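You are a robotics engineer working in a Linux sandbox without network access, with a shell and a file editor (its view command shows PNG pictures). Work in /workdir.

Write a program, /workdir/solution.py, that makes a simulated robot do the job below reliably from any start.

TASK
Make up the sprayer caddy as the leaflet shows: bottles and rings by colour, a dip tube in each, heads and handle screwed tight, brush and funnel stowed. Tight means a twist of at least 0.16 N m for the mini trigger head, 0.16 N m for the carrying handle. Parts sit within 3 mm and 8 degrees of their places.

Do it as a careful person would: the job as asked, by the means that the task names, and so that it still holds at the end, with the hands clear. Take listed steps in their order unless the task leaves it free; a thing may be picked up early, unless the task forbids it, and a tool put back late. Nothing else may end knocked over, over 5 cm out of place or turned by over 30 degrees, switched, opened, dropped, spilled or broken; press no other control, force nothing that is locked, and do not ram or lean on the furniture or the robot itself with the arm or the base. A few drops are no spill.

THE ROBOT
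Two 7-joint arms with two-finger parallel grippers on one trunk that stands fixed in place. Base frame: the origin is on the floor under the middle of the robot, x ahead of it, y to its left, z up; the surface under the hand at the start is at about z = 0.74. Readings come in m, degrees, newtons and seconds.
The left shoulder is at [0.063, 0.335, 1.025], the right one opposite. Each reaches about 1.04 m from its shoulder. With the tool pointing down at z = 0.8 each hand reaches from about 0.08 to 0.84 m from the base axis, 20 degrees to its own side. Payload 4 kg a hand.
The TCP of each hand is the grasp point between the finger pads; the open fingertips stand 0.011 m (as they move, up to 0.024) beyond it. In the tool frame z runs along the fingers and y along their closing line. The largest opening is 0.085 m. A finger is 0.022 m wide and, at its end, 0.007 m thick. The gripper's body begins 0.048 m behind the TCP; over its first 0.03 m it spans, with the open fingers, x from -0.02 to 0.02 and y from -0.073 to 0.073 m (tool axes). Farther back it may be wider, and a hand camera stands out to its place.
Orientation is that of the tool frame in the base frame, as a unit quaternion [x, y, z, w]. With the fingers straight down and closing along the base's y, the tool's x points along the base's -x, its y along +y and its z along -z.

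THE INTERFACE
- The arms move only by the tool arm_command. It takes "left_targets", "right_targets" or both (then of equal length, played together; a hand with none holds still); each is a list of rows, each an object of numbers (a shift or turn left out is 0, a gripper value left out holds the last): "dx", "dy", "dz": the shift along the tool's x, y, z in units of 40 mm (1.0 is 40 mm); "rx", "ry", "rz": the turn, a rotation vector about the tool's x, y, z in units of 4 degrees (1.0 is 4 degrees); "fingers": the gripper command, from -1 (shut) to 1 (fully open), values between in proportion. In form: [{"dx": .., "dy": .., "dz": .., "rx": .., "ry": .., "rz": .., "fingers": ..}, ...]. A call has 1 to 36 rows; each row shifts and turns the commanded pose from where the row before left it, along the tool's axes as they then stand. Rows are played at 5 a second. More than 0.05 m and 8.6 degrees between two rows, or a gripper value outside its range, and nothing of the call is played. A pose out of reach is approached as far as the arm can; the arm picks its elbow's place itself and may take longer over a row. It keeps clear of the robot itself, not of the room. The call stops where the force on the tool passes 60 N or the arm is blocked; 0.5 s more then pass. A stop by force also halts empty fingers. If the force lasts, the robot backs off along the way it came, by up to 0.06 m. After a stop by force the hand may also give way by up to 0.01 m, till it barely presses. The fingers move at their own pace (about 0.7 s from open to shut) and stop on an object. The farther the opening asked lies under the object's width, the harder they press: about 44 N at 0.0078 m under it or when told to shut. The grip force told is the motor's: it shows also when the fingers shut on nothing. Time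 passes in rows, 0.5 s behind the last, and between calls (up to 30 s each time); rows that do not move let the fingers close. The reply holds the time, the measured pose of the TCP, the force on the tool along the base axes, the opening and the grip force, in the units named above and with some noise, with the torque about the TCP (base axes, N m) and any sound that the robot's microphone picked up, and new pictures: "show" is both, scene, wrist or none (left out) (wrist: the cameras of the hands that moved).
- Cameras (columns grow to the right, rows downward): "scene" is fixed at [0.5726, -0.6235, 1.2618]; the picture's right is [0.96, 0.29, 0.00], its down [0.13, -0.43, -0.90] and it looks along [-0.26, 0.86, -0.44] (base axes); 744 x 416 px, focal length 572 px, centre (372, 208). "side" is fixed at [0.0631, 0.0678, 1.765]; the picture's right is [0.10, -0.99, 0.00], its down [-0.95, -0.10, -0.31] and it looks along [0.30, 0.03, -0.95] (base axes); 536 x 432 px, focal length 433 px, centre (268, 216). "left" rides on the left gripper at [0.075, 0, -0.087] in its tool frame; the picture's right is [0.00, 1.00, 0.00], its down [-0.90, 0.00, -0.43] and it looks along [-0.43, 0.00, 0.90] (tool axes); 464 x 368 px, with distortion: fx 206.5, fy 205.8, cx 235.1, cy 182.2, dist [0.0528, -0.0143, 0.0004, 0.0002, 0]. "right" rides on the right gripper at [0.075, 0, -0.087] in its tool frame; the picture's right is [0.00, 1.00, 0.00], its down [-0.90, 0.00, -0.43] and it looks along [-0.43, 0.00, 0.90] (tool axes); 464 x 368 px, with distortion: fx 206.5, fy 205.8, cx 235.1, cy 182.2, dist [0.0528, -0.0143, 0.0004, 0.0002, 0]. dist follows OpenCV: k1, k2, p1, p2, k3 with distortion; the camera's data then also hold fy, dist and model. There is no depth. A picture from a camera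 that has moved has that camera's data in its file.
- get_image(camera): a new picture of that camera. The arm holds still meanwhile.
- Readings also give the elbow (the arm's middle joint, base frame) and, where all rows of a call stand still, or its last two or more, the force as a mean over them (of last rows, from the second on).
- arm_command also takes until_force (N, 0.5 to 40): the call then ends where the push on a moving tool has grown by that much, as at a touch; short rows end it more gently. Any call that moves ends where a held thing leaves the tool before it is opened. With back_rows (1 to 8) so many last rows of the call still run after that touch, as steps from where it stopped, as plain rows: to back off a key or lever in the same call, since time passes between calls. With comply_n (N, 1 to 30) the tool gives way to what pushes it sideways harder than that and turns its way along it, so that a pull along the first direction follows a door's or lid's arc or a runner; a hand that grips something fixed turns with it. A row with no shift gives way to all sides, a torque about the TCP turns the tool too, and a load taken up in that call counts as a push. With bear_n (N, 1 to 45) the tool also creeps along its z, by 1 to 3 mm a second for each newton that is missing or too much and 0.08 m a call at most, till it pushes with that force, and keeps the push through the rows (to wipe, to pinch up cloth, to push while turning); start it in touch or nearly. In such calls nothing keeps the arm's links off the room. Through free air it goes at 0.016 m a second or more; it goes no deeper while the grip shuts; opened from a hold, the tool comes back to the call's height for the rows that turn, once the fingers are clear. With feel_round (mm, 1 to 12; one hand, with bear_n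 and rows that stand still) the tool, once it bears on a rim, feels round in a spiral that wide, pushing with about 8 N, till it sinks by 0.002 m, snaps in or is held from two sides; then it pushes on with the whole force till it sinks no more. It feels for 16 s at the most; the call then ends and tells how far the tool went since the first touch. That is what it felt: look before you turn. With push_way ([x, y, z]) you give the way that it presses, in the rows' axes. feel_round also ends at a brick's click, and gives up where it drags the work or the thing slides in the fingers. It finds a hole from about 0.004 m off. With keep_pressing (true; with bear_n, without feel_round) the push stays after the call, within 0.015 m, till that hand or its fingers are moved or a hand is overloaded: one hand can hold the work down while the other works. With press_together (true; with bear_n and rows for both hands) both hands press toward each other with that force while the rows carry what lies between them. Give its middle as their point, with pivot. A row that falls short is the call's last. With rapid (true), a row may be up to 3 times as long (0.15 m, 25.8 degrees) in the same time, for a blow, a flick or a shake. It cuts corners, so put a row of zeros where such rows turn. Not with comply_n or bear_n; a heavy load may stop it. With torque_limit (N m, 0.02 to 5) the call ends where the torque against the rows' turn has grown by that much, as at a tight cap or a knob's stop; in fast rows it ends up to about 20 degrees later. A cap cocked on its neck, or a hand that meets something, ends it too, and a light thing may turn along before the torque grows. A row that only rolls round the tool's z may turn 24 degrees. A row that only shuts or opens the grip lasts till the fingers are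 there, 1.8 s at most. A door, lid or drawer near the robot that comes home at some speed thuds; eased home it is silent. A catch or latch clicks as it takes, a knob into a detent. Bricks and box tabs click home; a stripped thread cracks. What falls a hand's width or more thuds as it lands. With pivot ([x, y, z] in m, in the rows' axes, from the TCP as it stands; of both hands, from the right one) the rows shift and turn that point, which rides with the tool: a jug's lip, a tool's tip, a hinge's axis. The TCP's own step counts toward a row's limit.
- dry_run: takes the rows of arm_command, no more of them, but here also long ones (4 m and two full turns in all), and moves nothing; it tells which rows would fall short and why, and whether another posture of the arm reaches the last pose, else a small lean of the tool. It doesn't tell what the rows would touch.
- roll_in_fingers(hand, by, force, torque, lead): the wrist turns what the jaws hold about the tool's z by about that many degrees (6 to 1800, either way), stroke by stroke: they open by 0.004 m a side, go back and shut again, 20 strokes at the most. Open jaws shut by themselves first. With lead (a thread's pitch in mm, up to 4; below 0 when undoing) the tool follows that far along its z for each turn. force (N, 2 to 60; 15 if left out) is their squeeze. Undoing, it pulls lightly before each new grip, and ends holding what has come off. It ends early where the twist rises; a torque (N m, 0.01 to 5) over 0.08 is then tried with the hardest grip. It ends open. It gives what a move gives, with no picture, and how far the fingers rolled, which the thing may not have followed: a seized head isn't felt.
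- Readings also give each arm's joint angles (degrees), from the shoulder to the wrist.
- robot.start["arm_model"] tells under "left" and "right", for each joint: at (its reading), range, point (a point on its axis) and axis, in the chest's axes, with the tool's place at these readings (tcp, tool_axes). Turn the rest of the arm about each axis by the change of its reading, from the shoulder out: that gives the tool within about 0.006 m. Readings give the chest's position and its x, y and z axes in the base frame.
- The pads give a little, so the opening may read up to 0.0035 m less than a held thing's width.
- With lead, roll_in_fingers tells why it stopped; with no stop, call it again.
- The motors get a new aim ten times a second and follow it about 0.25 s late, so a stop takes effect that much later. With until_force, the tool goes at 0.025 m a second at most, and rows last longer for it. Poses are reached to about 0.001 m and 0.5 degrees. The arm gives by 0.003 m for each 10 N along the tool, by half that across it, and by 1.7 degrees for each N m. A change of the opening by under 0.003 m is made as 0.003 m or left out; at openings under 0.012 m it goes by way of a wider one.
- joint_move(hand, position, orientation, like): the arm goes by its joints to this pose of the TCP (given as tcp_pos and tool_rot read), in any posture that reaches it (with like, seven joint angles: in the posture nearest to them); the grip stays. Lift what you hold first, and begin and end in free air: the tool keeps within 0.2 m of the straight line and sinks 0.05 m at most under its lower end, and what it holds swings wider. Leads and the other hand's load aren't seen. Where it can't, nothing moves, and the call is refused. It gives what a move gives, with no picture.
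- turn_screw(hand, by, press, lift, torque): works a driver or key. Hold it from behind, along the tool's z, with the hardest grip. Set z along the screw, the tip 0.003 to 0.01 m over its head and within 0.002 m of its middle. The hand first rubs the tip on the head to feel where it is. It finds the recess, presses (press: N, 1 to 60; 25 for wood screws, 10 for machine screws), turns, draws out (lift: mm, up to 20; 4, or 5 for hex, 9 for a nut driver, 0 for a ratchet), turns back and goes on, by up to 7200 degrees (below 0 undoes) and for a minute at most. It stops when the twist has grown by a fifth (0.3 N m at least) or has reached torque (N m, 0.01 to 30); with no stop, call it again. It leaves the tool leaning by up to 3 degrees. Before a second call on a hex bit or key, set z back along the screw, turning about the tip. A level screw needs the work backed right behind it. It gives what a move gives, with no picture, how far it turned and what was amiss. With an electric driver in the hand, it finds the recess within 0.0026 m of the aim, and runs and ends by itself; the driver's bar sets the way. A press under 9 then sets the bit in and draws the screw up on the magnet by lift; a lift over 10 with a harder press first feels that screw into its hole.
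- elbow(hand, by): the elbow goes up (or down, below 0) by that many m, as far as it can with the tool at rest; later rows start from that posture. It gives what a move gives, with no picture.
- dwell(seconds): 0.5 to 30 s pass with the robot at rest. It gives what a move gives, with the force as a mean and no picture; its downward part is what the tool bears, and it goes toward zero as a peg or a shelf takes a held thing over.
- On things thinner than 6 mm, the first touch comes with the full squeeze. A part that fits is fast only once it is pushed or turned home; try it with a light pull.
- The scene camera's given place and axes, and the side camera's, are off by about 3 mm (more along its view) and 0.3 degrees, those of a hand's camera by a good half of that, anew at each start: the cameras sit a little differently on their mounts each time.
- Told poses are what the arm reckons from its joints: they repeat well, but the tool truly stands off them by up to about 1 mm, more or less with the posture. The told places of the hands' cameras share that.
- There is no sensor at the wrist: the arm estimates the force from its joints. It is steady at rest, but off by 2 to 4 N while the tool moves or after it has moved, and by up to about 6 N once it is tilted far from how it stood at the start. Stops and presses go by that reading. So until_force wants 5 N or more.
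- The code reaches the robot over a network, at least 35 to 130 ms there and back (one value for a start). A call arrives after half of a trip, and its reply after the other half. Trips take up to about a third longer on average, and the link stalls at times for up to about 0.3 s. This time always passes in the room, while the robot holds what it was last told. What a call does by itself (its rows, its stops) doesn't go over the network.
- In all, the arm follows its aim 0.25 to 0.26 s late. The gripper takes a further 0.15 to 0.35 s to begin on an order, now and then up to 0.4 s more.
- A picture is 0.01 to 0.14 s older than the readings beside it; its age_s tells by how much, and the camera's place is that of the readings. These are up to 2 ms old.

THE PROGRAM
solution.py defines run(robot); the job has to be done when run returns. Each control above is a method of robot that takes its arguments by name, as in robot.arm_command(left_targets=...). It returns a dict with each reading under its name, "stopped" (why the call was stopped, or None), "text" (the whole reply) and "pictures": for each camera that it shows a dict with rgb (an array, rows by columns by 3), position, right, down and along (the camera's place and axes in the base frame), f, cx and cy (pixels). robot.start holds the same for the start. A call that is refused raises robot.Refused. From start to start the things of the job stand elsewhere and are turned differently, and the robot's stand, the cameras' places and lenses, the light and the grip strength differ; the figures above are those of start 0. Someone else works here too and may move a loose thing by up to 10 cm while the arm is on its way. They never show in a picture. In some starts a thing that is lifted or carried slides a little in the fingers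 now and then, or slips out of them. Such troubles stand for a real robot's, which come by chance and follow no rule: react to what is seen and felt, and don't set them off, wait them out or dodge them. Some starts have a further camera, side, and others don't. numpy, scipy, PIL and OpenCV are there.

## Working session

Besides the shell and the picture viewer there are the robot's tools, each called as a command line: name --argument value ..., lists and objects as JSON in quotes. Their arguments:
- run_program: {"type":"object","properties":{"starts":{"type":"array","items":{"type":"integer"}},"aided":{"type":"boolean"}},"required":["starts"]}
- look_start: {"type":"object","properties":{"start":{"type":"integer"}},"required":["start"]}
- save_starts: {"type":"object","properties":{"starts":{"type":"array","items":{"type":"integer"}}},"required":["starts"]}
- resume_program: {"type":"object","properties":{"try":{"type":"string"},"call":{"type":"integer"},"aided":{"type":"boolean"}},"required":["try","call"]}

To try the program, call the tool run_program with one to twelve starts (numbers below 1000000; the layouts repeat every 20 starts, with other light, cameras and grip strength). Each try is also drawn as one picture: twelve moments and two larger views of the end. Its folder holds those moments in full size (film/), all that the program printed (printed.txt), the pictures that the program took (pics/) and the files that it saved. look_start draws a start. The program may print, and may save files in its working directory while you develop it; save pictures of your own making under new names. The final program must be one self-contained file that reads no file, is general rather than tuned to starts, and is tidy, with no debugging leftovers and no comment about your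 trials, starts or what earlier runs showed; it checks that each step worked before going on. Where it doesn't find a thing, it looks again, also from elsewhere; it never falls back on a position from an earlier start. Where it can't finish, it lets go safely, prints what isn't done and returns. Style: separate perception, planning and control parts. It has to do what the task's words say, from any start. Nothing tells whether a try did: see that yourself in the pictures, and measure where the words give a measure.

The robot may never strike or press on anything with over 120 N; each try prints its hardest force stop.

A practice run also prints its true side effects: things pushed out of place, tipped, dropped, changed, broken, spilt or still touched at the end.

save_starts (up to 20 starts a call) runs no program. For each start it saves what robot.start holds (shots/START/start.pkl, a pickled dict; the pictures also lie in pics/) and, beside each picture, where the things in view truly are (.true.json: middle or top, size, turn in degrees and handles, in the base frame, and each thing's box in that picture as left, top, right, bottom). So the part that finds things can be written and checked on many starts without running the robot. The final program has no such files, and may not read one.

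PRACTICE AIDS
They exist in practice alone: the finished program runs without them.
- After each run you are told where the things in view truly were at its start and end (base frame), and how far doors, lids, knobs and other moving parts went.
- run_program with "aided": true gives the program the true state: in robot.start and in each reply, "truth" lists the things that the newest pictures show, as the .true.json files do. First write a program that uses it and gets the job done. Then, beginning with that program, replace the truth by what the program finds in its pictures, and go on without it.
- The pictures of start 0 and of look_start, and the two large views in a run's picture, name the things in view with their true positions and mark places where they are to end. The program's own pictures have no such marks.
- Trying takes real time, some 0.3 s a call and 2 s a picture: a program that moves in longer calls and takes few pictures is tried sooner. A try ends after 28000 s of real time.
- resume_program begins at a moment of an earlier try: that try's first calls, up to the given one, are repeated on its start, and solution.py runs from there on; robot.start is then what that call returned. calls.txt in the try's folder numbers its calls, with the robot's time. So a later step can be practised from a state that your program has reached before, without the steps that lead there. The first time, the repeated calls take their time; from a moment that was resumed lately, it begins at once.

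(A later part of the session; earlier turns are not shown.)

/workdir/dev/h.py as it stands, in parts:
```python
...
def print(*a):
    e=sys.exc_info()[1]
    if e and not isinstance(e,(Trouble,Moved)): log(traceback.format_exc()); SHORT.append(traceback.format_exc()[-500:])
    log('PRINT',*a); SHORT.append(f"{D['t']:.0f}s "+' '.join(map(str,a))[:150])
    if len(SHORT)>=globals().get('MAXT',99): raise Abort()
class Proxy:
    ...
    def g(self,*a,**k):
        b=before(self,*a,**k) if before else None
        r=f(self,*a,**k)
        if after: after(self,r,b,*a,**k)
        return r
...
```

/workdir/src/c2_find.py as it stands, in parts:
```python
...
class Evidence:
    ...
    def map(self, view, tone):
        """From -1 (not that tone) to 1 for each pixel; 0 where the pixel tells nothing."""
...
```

View /workdir/v/m.png

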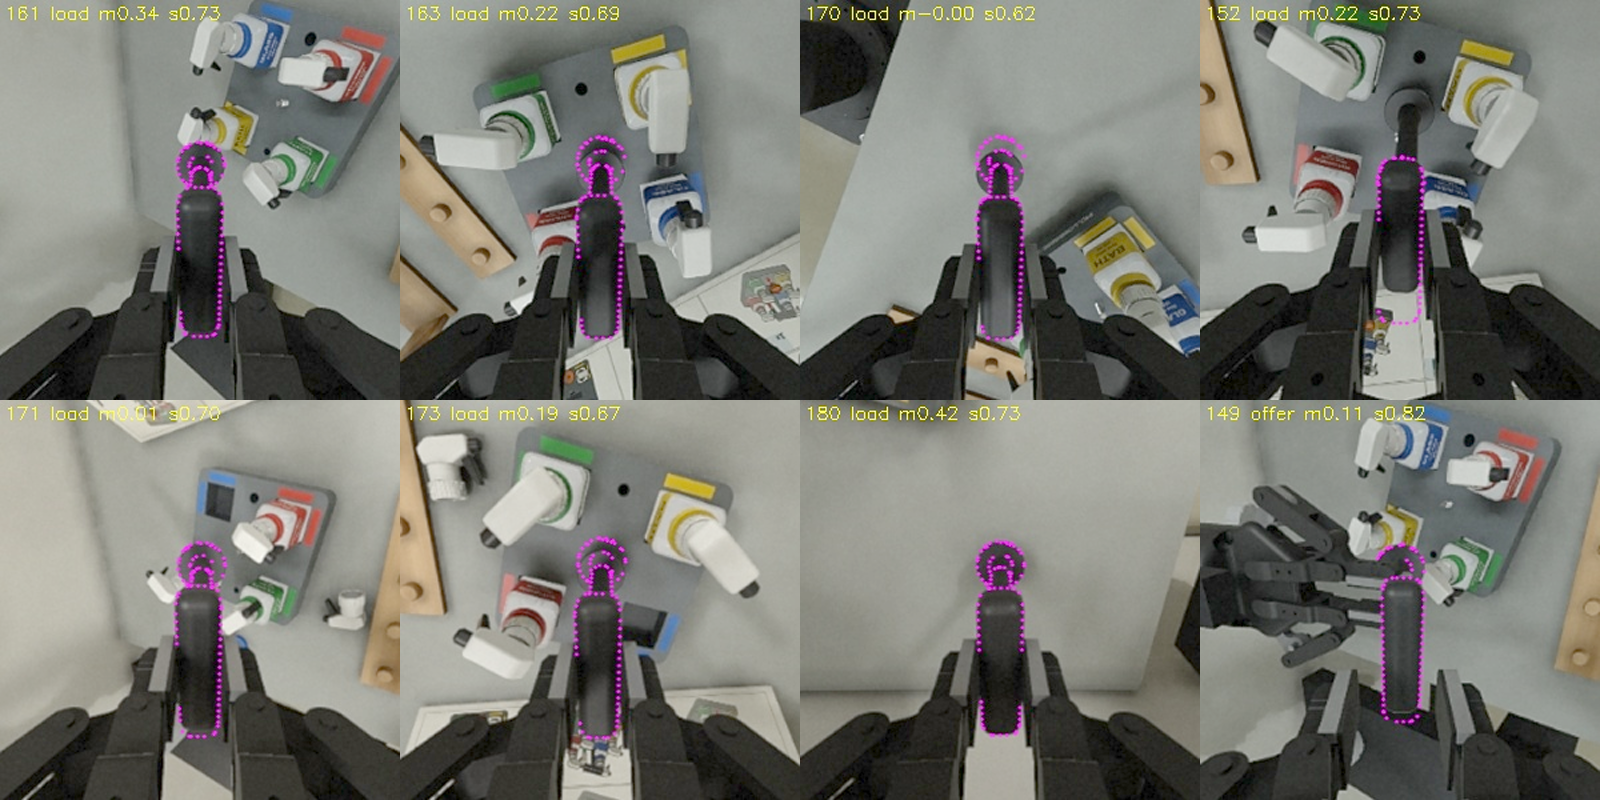

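```bash
cd /workdir && for s in 0 1 2 3 4 5 6 7 8 9; do grep -E " load |offered" runs/025_start$s/log.txt | awk -v s=$s '{px=0; for(i=1;i<=NF;i++) if($i ~ /^px/) px=substr($i,3)+0; if(px>2.9 || $0 ~ /s0\.[0-4]/) print s,$0}' | sed -e 's/ c[0-9]* u[0-9]* *load//' | cut -c1-165; done; echo; for s in 0 1 2 3 4 5 6 7 8 9; do grep -E "offered" runs/025_start$s/log.txt | sed -e 's/ c[0-9]* u[0-9]* *offered//' | awk -v s=$s '{print s,$0}' | python3 -c "
import sys,re
for l in sys.stdin:
    d,r=[[float(x) for x in g.split()] for g in re.findall(r'[dr]\[(.*?)\]',l)]
    if max(map(abs,d))>3.5 or max(map(abs,r))>6: print(l.strip())"; done
```

```text
1 1256s handle m0.53 s0.85 d[0.6 0.5 8.5] r[-0.4  3.8 -0. ] [-100.4    0.5   26.6]  v132 SLID px6.0 ov145
3 472s tube m-0.54 s0.49 d[-1.  -0.8  0.1] r[ 0.8 -0.8 -0.4] [ 22.4  -0.8 111.7] truth-est [-0.4  1.3 -0.1] tilt 2 v63  px0.7 ov77
3 670s head m0.26 s0.47 d[-3.6  1.3  4. ] r[-0.5 -2.3 -0.6] [-0.8  1.3 21.3]  v87 SLID px3.1 ov105
3 1495s funnel m-0.03 s0.64 d[1.7 1.7 1.3] r[0.8 1.5 0.1] [  1.7 -18.   81.7] truth-est [-0.7 -1.8  0.4] tilt 64 v131 SLID px4.1 ov150
4 1356s handle m0.52 s0.69 d[ 0.7  0.1 -3. ] r[ 0.   5.8 -0.1] [101.6   0.1  16. ]  v126 SLID px8.4 ov143
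5 1393s handle m0.22 s0.73 d[-35.7  -0.9  -4.3] r[ -0.  -15.3   0.9] [-35.7  -0.9 151.1]  v136 SLID px18.2 ov152
5 1514s handle m0.22 s0.69 d[10.5 -0.2 -0.2] r[-0.2  3.3  0.1] [ 10.5  -0.2 155.3]  v150 SLID px5.8 ov163
7 1917s handle m0.38 s0.47 d[ 3.6 -1.5  9.6] r[ 0.1 -1.6 -0.5] [72.8 -1.5  1.6]  v181 SLID px10.6 ov183
7 1973s handle m0.24 s0.72 d[-3.5  1.   0.5] r[-0.2 -1.2  0.2] [ -3.5   1.  155.9]  v186 SLID px3.1 ov187
9 260s blue bottle m0.24 s0.55 d[ 3.3 -0.9 -7.4] r[-0.7 -8.1 -0.4] [-12.1  -0.9  -0.4] truth-est [-1.  -0.6 -1.5] tilt 0 v39  px4.7 ov47
9 1194s head m-0.38 s0.40 d[2.8 0.2 7.5] r[  0.2 -70.6  -1.4] [-2.8  0.  16.9]  v202 SLID px0.0 ov147
9 1704s handle m0.19 s0.67 d[8.9 1.  1.6] r[-0.8  2.8 -0.2] [  8.9   1.  157.1]  v231 SLID px6.0 ov173
9 1801s handle m0.42 s0.73 d[-6.5 -2.5  1.4] r[ 1.3 -2.6  0.2] [  2.4  -1.5 158.5]  v235 SLID px4.3 ov180

0 688s head m0.33 s0.72 d[-4.8  6.1 -2.3] r[0.5 3.2 6.3] v90 ov107
0 1430s handle m0.02 s0.74 d[-0.3 -1.9  4.4] r[-0.   1.2 -0.2] v137 ov152
3 688s head m-0.27 s0.80 d[ 5.9 -1.2 -4.2] r[-6.5 -0.6 -0.7] v89 ov106
3 1276s handle m0.19 s0.71 d[ 3.  -0.3  4. ] r[-1.   0.7  0.1] v121 ov140
3 1481s funnel m-0.29 s0.62 d[3.8 1.8 1.6] r[ 3.6  1.  -2.2] v130 ov149
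4 666s head m-0.44 s0.80 d[ 0.3 -3.2  3.6] r[2.  3.6 2.7] v89 ov106
4 1418s handle m0.22 s0.73 d[-5.6 -4.   2.8] r[ 0.3  0.1 -0.7] v133 ov149
5 1359s handle m0.11 s0.82 d[-14.4   5.9   6.4] r[0.4 0.4 0.3] v133 ov149
5 1474s handle m0.14 s0.74 d[ 3.7 -3.7  2. ] r[0.6 0.1 0.8] v147 ov160
9 1248s head m-0.33 s0.70 d[-0.1 -4.6 -1.3] r[ 1.  -0.1 -6.3] v210 ov152
9 1674s handle m0.07 s0.78 d[-8.   2.9  2.8] r[ 4.3  1.4 -0.5] v228 ov170
```

```bash
cd /workdir && cat src/c1_vision.py src/c2_find.py
```

```text
# ======================================================================================
# Perception: pictures
# ======================================================================================

TABLE = 0.74


def ramp(values, start, end):
    return np.clip((values - start) / (end - start), 0, 1)


def sample(image, pixels):
    """Bilinear values of an image at (..., 2) pixel positions."""
    flat = pixels.reshape(-1, 2).astype(np.float32)
    padded = np.vstack([flat, np.zeros((-len(flat) % 256, 2), np.float32)]).reshape(-1, 256, 2)
    values = cv2.remap(image, padded, None, cv2.INTER_LINEAR, borderMode=cv2.BORDER_REPLICATE)
    return values.reshape(-1, *image.shape[2:])[:len(flat)].reshape(pixels.shape[:-1] + image.shape[2:])


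class View:
    """A picture with its camera's pose and the state of both hands when it was taken."""

    # Tones with a hue: middle and half width of the hue in degrees, and the saturation from which they count.
    HUES = dict(red=(2, 10, 0.35), orange=(21, 9, 0.70), wood=(29, 10, 0.33), yellow=(49, 9, 0.40),
                green=(126, 28, 0.20), teal=(178, 20, 0.30), blue=(221, 18, 0.30))

    def __init__(self, picture, mount_error, hand, tools, openings, table_colour=None):
        self.rgb = picture["rgb"]
        self.size = np.array(self.rgb.shape[1::-1])
        axes = orthonormal(np.array([picture["right"], picture["down"], picture["along"]]).T)
        self.pose = pose(picture["position"], axes) @ mount_error
        self.focal = np.array([picture["f"], picture.get("fy", picture["f"])])
        self.middle = np.array([picture["cx"], picture["cy"]]) - 0.5
        self.distortion = np.array(picture.get("dist", np.zeros(5)), float)
        self.hand, self.tools, self.openings = hand, dict(tools), dict(openings)
        self.table_colour = self._measure_table(table_colour)
        self._tones = {}

    @property
    def eye(self):
        return self.pose[:3, 3]

    def project(self, points):
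        """Pixel positions and depths of points given in the base frame."""
        local = (points - self.eye) @ self.pose[:3, :3]
        depth = local[..., 2]
        xy = local[..., :2] / np.maximum(depth, 0.01)[..., None]
        r2 = np.minimum(np.sum(xy * xy, axis=-1, keepdims=True), 2.5)
        k1, k2, p1, p2 = self.distortion[:4]
        xy = xy * (1 + r2 * (k1 + k2 * r2) + 2 * (xy @ [[p2], [p1]])) + r2 * [p2, p1]
        return xy * self.focal + self.middle, depth

    def covers(self, pixels, depth, border=2):
        return (depth > 0.02) & np.all((pixels > border) & (pixels < self.size - 1 - border), axis=-1)

    def placed(self, thing):
        """The thing's pose in the base frame at the time of the picture."""
        return self.tools[thing.hand] @ thing.pose if thing.hand else thing.pose

    def shift(self, thing, moved):
        """How far the picture of a thing moves with it, in pixels."""
        A, B = self.placed(thing), self.placed(moved)
        if not KINDS[thing.kind].turns:
            B = pose(B[:3, 3], swing(A[:3, 2], B[:3, 2]) @ A[:3, :3])
        before, after = (self.project(carry(T, thing.shape.probes))[0] for T in (A, B))
        return np.sqrt(np.mean(np.sum((after - before) ** 2, axis=1)))

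    @cached_property
    def grippers(self):
        return [Thing("gripper", hand_shape(round(self.openings[hand], 3), hand != self.hand), np.eye(4), hand=hand)
                for hand in self.tools]

    def hidden(self, points, things, slack=0.35 * MM):
        """Which points lie behind one of the things."""
        hidden = np.zeros(len(points), bool)
        for thing in things:
            back = invert(self.placed(thing))
            eye, local = carry(back, self.eye), carry(back, points)
            rays = local - eye
            share = np.clip(rays @ (thing.shape.centre - eye) / np.sum(rays * rays, axis=1), 0, 1)
            near = np.linalg.norm(eye + share[:, None] * rays - thing.shape.centre, axis=1) < thing.shape.radius
            near &= ~hidden
            if near.any():
                hidden[near] = thing.shape.hides(eye, local[near], slack)
        return hidden

    def silhouette(self, things, tones=None, grow=2):
        """The pixels that the things cover; with tones, only their solids of these tones."""
        mask = np.zeros(self.rgb.shape[:2], np.uint8)
        for thing in things:
            for solid in thing.shape.faces:
                if tones is None or solid.tone in tones:
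                    pixels, depth = self.project(carry(self.placed(thing), solid.corners))
                    if depth.min() > 0.012:
                        cv2.fillConvexPoly(mask, cv2.convexHull(np.round(pixels).astype(np.int32)), 1)
        return cv2.dilate(mask, np.ones((2 * grow + 1,) * 2, np.uint8)) > 0

    @cached_property
    def masked(self):
        return self.silhouette(self.grippers, grow=3)

    def _measure_table(self, before):
        """The colour of the bare table, which is the white balance of this picture."""
        points = box(np.arange(0.3, 0.72, 0.006), np.arange(-0.25, 0.47, 0.006), [TABLE])
        pixels, depth = self.project(points)
        pixels = pixels[self.covers(pixels, depth)].astype(int)
        pixels = pixels[~self.masked[pixels[:, 1], pixels[:, 0]]]
        colours = np.log(self.rgb[pixels[:, 1], pixels[:, 0]] + 4.0)
        colours = colours[np.ptp(colours, axis=1) < 0.5]
        if len(colours) < 300:
            return before if before is not None else np.median(self.rgb, axis=(0, 1))
        colour = np.median(colours, axis=0) if before is None else np.log(before + 4.0)
        for _ in range(3):
            offsets = colours - colour
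            alike = offsets[(np.ptp(offsets, axis=1) < 0.09) & (np.abs(offsets.mean(axis=1)) < 0.45)]
            if len(alike) > 150:
                colour = colour + np.median(alike, axis=0)
        return np.exp(colour) - 4.0

    def _hue_saturation_value(self):
        return cv2.split(cv2.cvtColor((self.rgb / self.table_colour).astype(np.float32), cv2.COLOR_RGB2HSV))

    def _table_level(self, saturation, value):
        """The brightness of the table round each pixel, shadows and all."""
        small = value[2::4, 2::4]
        plain = (saturation[2::4, 2::4] < 0.12) & (small > 0.7) & (small < 1.55) & ~self.masked[2::4, 2::4]
        level = np.full_like(small, 2.0)
        for _ in range(4):
            weight = (plain & (small < 1.18 * level)).astype(np.float32)
            total, count = (cv2.GaussianBlur(layer, (0, 0), 6) for layer in (small * weight, weight))
            level = (total + 0.02) / (count + 0.02)
        return cv2.resize(level, tuple(self.size))

    def tone(self, name):
        """How well each pixel fits a tone, from 0 to 255."""
        if name not in self._tones:
            hue, saturation, value = self._hue_saturation_value()
            if name in self.HUES:
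                middle, width, least = self.HUES[name]
                fit = (ramp(np.abs(wrap(hue - middle)), width + 4, width - 3)
                       * ramp(saturation, least - 0.1, least + 0.08) * ramp(value, 0.12, 0.25))
                if name == "wood":
                    fit *= ramp(saturation, 0.9, 0.78)
                fit = cv2.morphologyEx(fit.astype(np.float32), cv2.MORPH_CLOSE, np.ones((3, 3), np.uint8))
            elif name == "milky":
                fit = (0.55 * self.tone("pale") + 0.45 * self.tone("white")) / 255
            elif name == "pale":
                fit = ramp(value, 0.5, 0.8) * ramp(saturation, 0.35, 0.2)
            elif name == "print":
                paper = cv2.morphologyEx(cv2.blur(value, (3, 3)), cv2.MORPH_CLOSE, np.ones((61, 61), np.uint8))
                fit = ramp(cv2.blur(value, (5, 5)) / np.maximum(paper, 0.8), 0.85, 0.65)
            elif name == "white":
                fit = ramp(value / self._table_level(saturation, value), 1.03, 1.25) * ramp(saturation, 0.3, 0.18)
            else:
                fit = ramp(value, *((0.55, 0.38) if name == "black" else (0.7, 0.3))) * ramp(saturation * value, 0.2, 0.12)
            self._tones[name] = (255 * fit).astype(np.uint8)
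        return self._tones[name]


# ======================================================================================
# Perception: fitting the edges of models to pictures
# ======================================================================================

def visible_edges(view, thing, others, step=2.5):
    """Points along the thing's visible edges: place, pixel, outward normal in the picture, depth and tone."""
    T = view.placed(thing)
    edges, owners, sharp = thing.shape.edges
    to_eye = unit(carry(invert(T), view.eye) - edges[:, 0])
    facing = np.einsum("nkj,nj->nk", edges[:, 2:], to_eye)
    outline = facing[:, 0] * facing[:, 1] < 0
    keep = outline | (sharp & (facing.min(axis=1) > 0.1))
    edges, owners, outline, facing = edges[keep], owners[keep], outline[keep], facing[keep]
    starts, ends = carry(T, edges[:, 0]), carry(T, edges[:, 1])
    lengths = np.linalg.norm(view.project(ends)[0] - view.project(starts)[0], axis=1).clip(0, 400)
    limits = np.r_[0, np.cumsum(lengths)]
    step = max(step, limits[-1] / 600)
    marks = np.arange(step / 2, limits[-1], step)
    index = np.searchsorted(limits, marks) - 1
    along = (ends - starts)[index]
    points = starts[index] + along * ((marks - limits[index]) / lengths[index])[:, None]
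    pixels, depth = view.project(points)
    normals = unit(view.project(points + 0.2 * MM * unit(along))[0] - pixels) @ [[0, 1], [-1, 0]]
    outward = np.sum(edges[:, 2:] * np.abs(facing[:, ::-1, None]), axis=1)[index] @ T[:3, :3].T
    normals *= np.sign(np.sum((view.project(points + 0.2 * MM * unit(outward))[0] - pixels) * normals, axis=1) + 1e-9)[:, None]
    keep = view.covers(pixels, depth, 4)
    keep[keep] = ~view.hidden(points[keep], [thing])
    keep[keep] = ~view.hidden(points[keep], [other for other in others if other is not thing])
    if thing.kind != "fingers":
        keep[keep] = ~view.hidden(points[keep], view.grippers, slack=-1 * MM)
    else:
        local = carry(invert(T), points)
        keep &= (local[:, 2] > thing.shape.low[2] + 0.1 * MM) | (local[:, 0] > thing.shape.high[0] - 0.1 * MM)
    if not thing.hand:
        keep &= points[:, 2] > TABLE - 3 * MM
    shaded = ("white", "milky") if thing.hand else ()
    tones = np.array([None if face.tone in shaded else face.tone for face in thing.shape.faces], object)[owners]
    is_mark = owners >= len(thing.shape.solids)
    tones[~outline & ~is_mark] = None
    return points[keep], pixels[keep], normals[keep], depth[keep], tones[index][keep]


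def edge_candidates(view, pixels, normals, tones, reach):
    """Offsets along the normals, in pixels, where the picture has an edge, and how much each one counts."""
    offsets = np.arange(-reach - 1.5, reach + 1.6, 0.5)
    line = pixels[:, None] + offsets[:, None] * normals[:, None]
    beside = (normals @ [[0, 1], [-1, 0]])[:, None]
    image = view.rgb.astype(np.float32)
    profile = sum(sample(image, line + k * beside) for k in (-1, 0, 1)) / 3
    contrast = np.linalg.norm(profile[:, 3:] - profile[:, :-3], axis=2)
    before, peak, after = contrast[:, :-2], contrast[:, 1:-1], contrast[:, 2:]
    places = (offsets[:-3] + 0.75)[1:-1] + 0.25 * np.clip((after - before) / np.maximum(2 * peak - before - after, 1e-6), -1, 1)
    relative = peak / (profile.mean(axis=2)[:, 2:-3] + 40)
    weights = np.where((peak > before) & (peak >= after), ramp(relative, 0.025, 0.16), 0)
    neighbours = cv2.dilate(peak.astype(np.float32), np.ones((1, 11), np.uint8))
    weights *= ramp(peak / np.maximum(neighbours, 1e-6), 0.15, 0.6)
    best = np.argsort(-weights, axis=1)[:, :5]
    places, weights = np.take_along_axis(places, best, 1), np.take_along_axis(weights, best, 1)
    drop = np.zeros_like(weights)
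    for tone in set(tones) - {None}:
        rows = tones == tone
        spots = pixels[rows, None] + places[rows, :, None] * normals[rows, None]
        inside, outside = (sample(view.tone(tone), spots + k * normals[rows, None]) / 255 for k in (-1.7, 1.7))
        drop[rows] = inside - outside
    return places, weights * np.interp(drop, [-0.5, 0, 0.5], [0.15, 0.45, 1.0])


@dataclass(eq=False)
class Unknown:
    """A thing whose pose is sought, with the spread (mm and degrees, along its frame's parent axes) it may have."""
    thing: Thing
    shift: tuple
    tilt: tuple
    pivot: np.ndarray = None
    support: float = 0.0      # share of its visible edges that the pictures bear out
    seen: int = 0             # number of visible edge points
    per_view: dict = field(default_factory=dict)


def nudge(T, change, pivot):
    R = Rotation.from_rotvec(change[3:]).as_matrix()
    return pose(pivot + R @ (T[:3, 3] - pivot) + change[:3], R @ T[:3, :3])


def fit_edges(unknowns, views, others=(), floating=(), blurs=(3.0, 2.0, 1.3, 0.9, 0.7)):
    """Moves the unknowns' things so that their edges meet the pictures' edges.

    The cameras of the floating views may move a little too, so that these only tell how the things stand to each other.
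    """
    floating = list(floating)
    things = [unknown.thing for unknown in unknowns]
    others = things + [other for other in others if other not in things]
    spreads = [np.r_[np.broadcast_to(u.shift, 3) * MM, np.radians(np.broadcast_to(u.tilt, 3))] for u in unknowns]
    spreads += [np.r_[[1.5 * MM] * 3, [np.radians(0.15)] * 3]] * len(floating)
    prior = np.concatenate(spreads) ** -2.0
    moved = np.zeros(len(prior))
    pivots = [u.thing.centre if u.pivot is None else np.array(u.pivot, float) for u in unknowns]
    for blur in blurs:
        blocks = []
        for (k, unknown), view in itertools.product(enumerate(unknowns), views):
            thing = unknown.thing
            points, pixels, normals, depth, tones = visible_edges(view, thing, others)
            if not len(points):
                continue
            rays = (pixels - view.middle) / view.focal
            pull = np.c_[normals, -np.sum(normals * rays, axis=1)] @ view.pose[:3, :3].T * (view.focal[0] / depth)[:, None]
            parent = view.tools[thing.hand] if thing.hand else np.eye(4)
            J = np.zeros((len(points), len(prior)))
            J[:, 6 * k:6 * k + 3] = pull @ parent[:3, :3]
            J[:, 6 * k + 3:6 * k + 6] = np.cross(points - carry(parent, pivots[k]), pull) @ parent[:3, :3]
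            if view in floating and thing.hand != view.hand:
                v = 6 * (len(unknowns) + floating.index(view))
                J[:, v:v + 6] = -np.hstack([pull, np.cross(points - view.eye, pull)])
            blocks.append((unknown, view, J, *edge_candidates(view, pixels, normals, tones, np.ceil(2.5 * blur))))
        if not blocks:
            break
        J, places, weights = (np.vstack([block[i] for block in blocks]) for i in (2, 3, 4))
        change = np.zeros(len(prior))
        for _ in range(6):
            odds = weights * np.exp(-0.5 * ((places - (J @ change)[:, None]) / blur) ** 2)
< truncated lines 280-284 >
        for k, thing in enumerate(things):
            thing.pose = nudge(thing.pose, change[6 * k:6 * k + 6], pivots[k])
            pivots[k] = pivots[k] + change[6 * k:6 * k + 3]
        for k, view in enumerate(floating, len(things)):
            view.pose = nudge(view.pose, change[6 * k:6 * k + 6], view.eye)
    for unknown in unknowns:
        unknown.per_view = {}
    for unknown, view, J, places, weights in blocks:
        met = ramp(weights, 0.03, 0.3) * np.exp(-0.5 * ((places - (J @ change)[:, None]) / 0.8) ** 2)
        unknown.per_view[view] = (met.max(axis=1).mean(), len(met))
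    for unknown in unknowns:
        unknown.seen = sum(count for _, count in unknown.per_view.values())
        unknown.support = sum(share * count for share, count in unknown.per_view.values()) / max(unknown.seen, 1)


# ======================================================================================
# Perception: finding things
# ======================================================================================

def table_profile(views, xs, ys):
    """Each view's log colours on a grid over the table top; NaN where the view does not show it."""
    points = box(xs, ys, [TABLE])
    grids = []
    for view in views:
        pixels, depth = view.project(points)
        colours = np.log(sample(cv2.GaussianBlur(view.rgb.astype(np.float32), (0, 0), 0.8), pixels) + 12)
        colours[~view.covers(pixels, depth) | (sample(view.masked.astype(np.float32), pixels) > 0)] = np.nan
        grids.append(colours.reshape(len(xs), len(ys), 3))
    return np.array(grids)


def typical(samples):
    """For each row, the median of its valid samples, or 0 where there are too few."""
    return np.array([np.median(row[np.isfinite(row)]) if np.isfinite(row).sum() > 25 else 0.0 for row in samples])


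def mount_error(views):
    """How a hand's camera sits off its told place, from where its pictures show the hand's own fingers."""
    first = views[0]
    fingers = Thing("fingers", pads_shape(first.openings[first.hand]), np.eye(4), hand=first.hand)
    fit_edges([Unknown(fingers, 2.0, 0.02, pivot=CAMERA[:3, 3])], views, blurs=(4, 3, 2, 1.3, 0.9, 0.7))
    camera = invert(first.tools[first.hand]) @ first.pose
    return invert(camera) @ invert(fingers.pose) @ camera


def find_wall(views):
    """The y of the wall on the left, from the dark line at its foot; None if no such line shows."""
    ys = np.arange(0.36, 0.76, 0.002)
    grids = table_profile(views, np.arange(0.3, 0.85, 0.005), ys).mean(axis=3)
    valleys = np.minimum(grids[..., 16:], grids[..., :-16]) - grids[..., 8:-8]
    depths = typical(valleys.reshape(-1, len(ys) - 16).T)
    return ys[np.argmax(depths) + 8] if depths.max() > 0.025 else None


class Evidence:
    """What some views say for or against each tone, leaving out what known things account for."""

    def __init__(self, views, known):
        self.views, self.known = list(views), list(known)
        self._maps = {}

    def only(self, views):
        part = Evidence(views, self.known)
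        part._maps = self._maps
        return part

    def map(self, view, tone):
        """From -1 (not that tone) to 1 for each pixel; 0 where the pixel tells nothing."""
        if (view, tone) not in self._maps:
            values = view.tone(tone).astype(np.float32) / 255
            values = values * 1.6 - 0.6 if tone == "white" else values * 2 - 1
            alike = {"black", "dark"} if tone in ("black", "dark") else None if tone == "print" else {tone}
            backdrops = [thing for thing in self.known if thing.kind == "leaflet"]
            explained = view.silhouette(self.known, alike) | view.silhouette(backdrops)
            if tone == "orange":
                values[view.silhouette(self.known, {"wood"}) & (values < 0.9)] = -0.5
            values[explained] = np.minimum(values[explained], 0)
            values[view.masked] = 0
            self._maps[view, tone] = values
        return self._maps[view, tone]

    def layer(self, tone, height, xs, ys):
        """The views' mean evidence for a tone on a level grid."""
        points = box(xs, ys, [height])
        total, count = np.zeros(len(points), np.float32), np.zeros(len(points), np.float32)
        for view in self.views:
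            pixels, depth = view.project(points)
            values = sample(self.map(view, tone), pixels) * view.covers(pixels, depth)
            total += values
            count += values != 0
        return ((total - 0.5) / (count + 0.5)).reshape(len(xs), len(ys))

    def match(self, thing, poses):
        """For each pose, how well the thing's tones meet the pictures (-1 to 1), and how much of it was seen."""
        skin = thing.shape.skin
        total, seen = np.zeros((2, len(skin), len(poses)))
        for view in self.views:
            placed = view.tools[thing.hand] @ poses if thing.hand else poses
            R, t = placed[:, :3, :3], placed[:, :3, 3]
            sight = np.argmax((np.einsum("nji,nj->ni", R, view.eye - t) - thing.shape.centre) @ Shape.SIGHTS.T, axis=1)
            for k, (tone, (points, areas)) in enumerate(skin.items()):
                world = points @ R.transpose(0, 2, 1) + t[:, None]
                pixels, depth = view.project(world)
                share = areas[sight] * view.covers(pixels, depth)
                if not share.any():
                    continue
                if len(poses) == 1:
                    share[0] *= ~view.hidden(world[0], self.known)
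                values = sample(self.map(view, tone), pixels)
                total[k] += np.sum(share * np.where(share > 0, values, np.maximum(values, 0)), axis=1)
                seen[k] += np.sum(np.maximum(share, 0) * np.where(values == 0, 0.3, 1), axis=1)
        return all_of(total / (seen + 0.2)) - 0.1 / (seen.mean(axis=0) + 0.2), seen.mean(axis=0)


def all_of(scores):
    """Joins the scores of several tones so that none of them may be missing."""
    return 0.6 * np.mean(scores, axis=0) + 0.4 * np.min(scores, axis=0)


def resting_poses(thing, floor, askew):
    """Poses in which the thing rests on a floor or, if askew, leans at any angle, with its centre over the origin."""
    shape, turns, ups = thing.shape, KINDS[thing.kind].turns, KINDS[thing.kind].ups
    if askew:
        ups = spread_directions(20) if turns else [turn(Y, angle) @ Z for angle in range(0, 181, 20)]
    poses = []
    for up in ups:
        period = 360 if abs(up[2]) < 0.999 else 360 / turns if turns else 1
        step = np.clip(np.degrees(0.008 / shape.radius) * (1.7 if thing.kind == "head" or askew else 1), 3, 30)
        for yaw in np.arange(0, period, step):
            R = turn(Z, yaw) @ swing(up, Z)
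            poses.append(pose([*-(R @ shape.centre)[:2], floor - (shape.corners @ R[2]).min()], R))
    return np.array(poses)


def propose(evidence, thing, poses, area, count):
    """Slides each pose over the area and returns the placings that the evidence favours most."""
    cell = np.clip(thing.shape.radius / 20, 4 * MM, 10 * MM)
    rim = int(1.1 * thing.shape.radius / cell) + 3
    xs, ys = (np.arange(low - rim * cell, high + rim * cell, cell) for low, high in area.T)
    rows, columns = len(xs) - 2 * rim, len(ys) - 2 * rim
    layers, found = {}, []
    for T in poses:
        from_above = Shape.SIGHTS @ T[2, :3] > 0.75
        votes = np.zeros((len(thing.shape.skin), rows, columns), np.float32)
        for k, (tone, (points, areas)) in enumerate(thing.shape.skin.items()):
            weights = areas[from_above].mean(axis=0)
            count_here = 10 + 50 // len(votes)
            marks = (np.arange(count_here) + 0.5) * np.abs(weights).sum() / count_here
            chosen = np.searchsorted(np.cumsum(np.abs(weights)), marks)
            for point, inside in zip(carry(T, points[chosen]), weights[chosen] > 0):
                level = round(max(point[2], TABLE) / (2 * cell))
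                if (tone, level) not in layers:
                    layer = evidence.layer(tone, level * 2 * cell, xs, ys)
                    layers[tone, level] = {True: layer, False: -np.maximum(layer, 0)}
                i, j = np.round(point[:2] / cell).astype(int) + rim
                votes[k] += layers[tone, level][inside][i:i + rows, j:j + columns]
            votes[k] /= max(1, np.sum(weights[chosen] > 0))
        votes = all_of(votes)
        peaks = np.argwhere((votes == cv2.dilate(votes, np.ones((7, 7), np.uint8))) & (votes > -0.9))
        for i, j in peaks[np.argsort(-votes[tuple(peaks.T)])[:8]]:
            found.append((votes[i, j], shifted(T, [xs[i + rim], ys[j + rim], 0])))
    found.sort(key=lambda entry: -entry[0])
    return np.array([T for _, T in found[:count]]).reshape(-1, 4, 4)


def difference(thing, A, B):
    """How far the thing's surface moves, at most, between two poses; turns that cannot be seen do not count."""
    turns, shape = KINDS[thing.kind].turns, thing.shape
    if not turns:
        ends = np.array([[0, 0, shape.low[2]], [0, 0, shape.high[2]]])
        return np.linalg.norm(carry(A, ends) - carry(B, ends), axis=1).max()
    corners = box(*np.c_[shape.low, shape.high])
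    return min(np.linalg.norm(carry(A, corners) - carry(B @ pose(rotation=turn(Z, 360 * k / turns)), corners), axis=1).max()
               for k in range(turns))


def distinct(thing, poses, apart, count):
    """The first poses that differ from all those before them."""
    kept = []
    for T in poses:
        if all(difference(thing, T, other) > apart for other in kept):
            kept.append(T)
            if len(kept) == count:
                break
    return np.array(kept).reshape(-1, 4, 4)


def jitter(thing, poses, shift, tilt, random):
    """The poses, each moved at random and turned about the thing's centre."""
    spins = Rotation.from_rotvec(np.radians(tilt) * random.normal(size=(len(poses), 3))).as_matrix()
    centres = poses[:, :3, :3] @ thing.shape.centre + poses[:, :3, 3]
    moved = poses.copy()
    moved[:, :3, :3] = spins @ poses[:, :3, :3]
    moved[:, :3, 3] = centres - moved[:, :3, :3] @ thing.shape.centre + np.multiply(shift, MM) * random.normal(size=centres.shape)
    return moved


def climb(evidence, thing, poses, shift, tilt, rounds=6, tries=14):
    """Improves each pose's match by ever smaller random steps; the best come first."""
    random = np.random.default_rng(1)
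    for scale in np.geomspace(1, 0.25, rounds):
        trials = jitter(thing, np.repeat(poses, tries, axis=0), scale * np.array(shift), scale * np.array(tilt), random)
        trials[::tries] = poses
        scores = evidence.match(thing, trials)[0]
        if not thing.hand:
            lowest = (trials[:, 2, :3] @ thing.shape.corners.T).min(axis=1) + trials[:, 2, 3]
            scores -= 40 * np.maximum(TABLE - 1 * MM - lowest, 0)
        scores = scores.reshape(-1, tries)
        poses = trials.reshape(-1, tries, 4, 4)[np.arange(len(poses)), scores.argmax(axis=1)]
    return poses[np.argsort(-scores.max(axis=1))]


@dataclass
class Sighting:
    thing: Thing
    match: float = -1.0     # of its tones
    support: float = 0.0    # of its edges
    in_sight: bool = False  # whether the views show enough of its place to tell

    @property
    def quality(self):
        return 0.4 * self.match + 0.6 * self.support

    @property
    def credible(self):
        least = 0.3 if self.thing.kind == "leaflet" else 0.42 if self.match >= 0.15 else 0.53
        return self.support >= least


def examine(evidence, thing, shift, tilt, pivot=None, blurs=(3.0, 2.0, 1.3, 0.9, 0.7)):
    """Fits the thing's edges from where it is thought to be, and judges the result."""
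    unknown = Unknown(thing, shift, tilt, pivot)
    fit_edges([unknown], evidence.views, evidence.known, blurs=blurs)
    match, seen = evidence.match(thing, thing.pose[None])
    return Sighting(thing, match[0], unknown.support * min(1, unknown.seen / 30), unknown.seen >= 30 and seen[0] > 0.3)


def stands(thing):
    return thing.pose[2, 2] > 0.9999


def freedom(thing):
    """How far (mm) and about which axes (degrees) a resting thing may differ from a rough pose."""
    spread = min(12, np.degrees(0.005 / thing.shape.radius))
    if stands(thing):
        return (3, 3, 0.7), (0.01, 0.01, spread)
    return (3, 3, 3), (spread if thing.kind in ("head", "funnel") else spread / 2,) * 3


def polish(evidence, sighting, shift, tilt, tries=3):
    """Starts the fit anew from nearby poses, in case it stuck short of the best one."""
    random = np.random.default_rng(2)
    rolls = (0, 18, -18) if sighting.thing.kind == "head" else (0,)
    for k in range(len(rolls) + tries):
        thing = sighting.thing
        if k < len(rolls):
            T = thing.pose @ pose(rotation=turn(Z, rolls[k]))
        else:
            T = jitter(thing, thing.pose[None], shift, tilt, random)[0]
        sighting = max(sighting, examine(evidence, thing.at(T, thing.hand), shift, tilt), key=lambda option: option.quality)
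    return sighting


def is_vacant(thing, poses, known):
    """For each pose, whether no known thing is there already."""
    centres = poses[:, :3, :3] @ thing.shape.centre + poses[:, :3, 3]
    vacant = np.ones(len(poses), bool)
    for other in known if len(poses) else ():
        if not other.hand:
            vacant &= other.shape.distance(carry(invert(other.pose), centres)) > -2 * MM
            vacant &= (other.kind != thing.kind) | (np.linalg.norm(centres - other.centre, axis=1) > 15 * MM)
    return vacant


def search(views, known, thing, area, floors, guesses=(), askew=False):
    """The best sighting of a thing that rests on one of the floors in the area, or at one of the guessed poses."""
    kind, evidence = thing.kind, Evidence(views, known)
    count = 2 if askew or kind in ("leaflet", "rack", "board") else 1

    def around(T):
        return evidence.only(view for view in views if view.covers(*view.project(carry(T, thing.shape.centre)), border=-60))

    poses = np.vstack([resting_poses(thing, floor, askew) for floor in floors])
    if kind == "leaflet":
        poses = poses[poses[:, 0, 0] > 0.85]
    poses = propose(evidence, thing, poses, area, 600 * count)
    many = dict(head=6, funnel=2).get(kind, 1)
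    poses = poses[is_vacant(thing, poses, known)]
    poses = poses[np.argsort(-evidence.match(thing, poses)[0])] if len(poses) else poses
    poses = distinct(thing, poses[:200 * count], max(15 * MM, 0.2 * thing.shape.radius), 5 * many * count)
    poses = [climb(around(T), thing, T[None], *freedom(thing.at(T)))[0] for T in poses]
    poses.sort(key=lambda T: -around(T).match(thing, np.array([T, T]))[0][0])
    sightings = [examine(around(T), thing.at(T), *freedom(thing.at(T))) for T in poses[:(2 + many) * count] + list(guesses)]
    best = max(sightings, key=lambda sighting: (sighting.credible, sighting.quality), default=Sighting(thing))
    if best.in_sight:
        best = polish(around(best.thing.pose), best, *freedom(best.thing), tries=4 * (many > 1) * (1 + (best.support < 0.62)))
    return best
```

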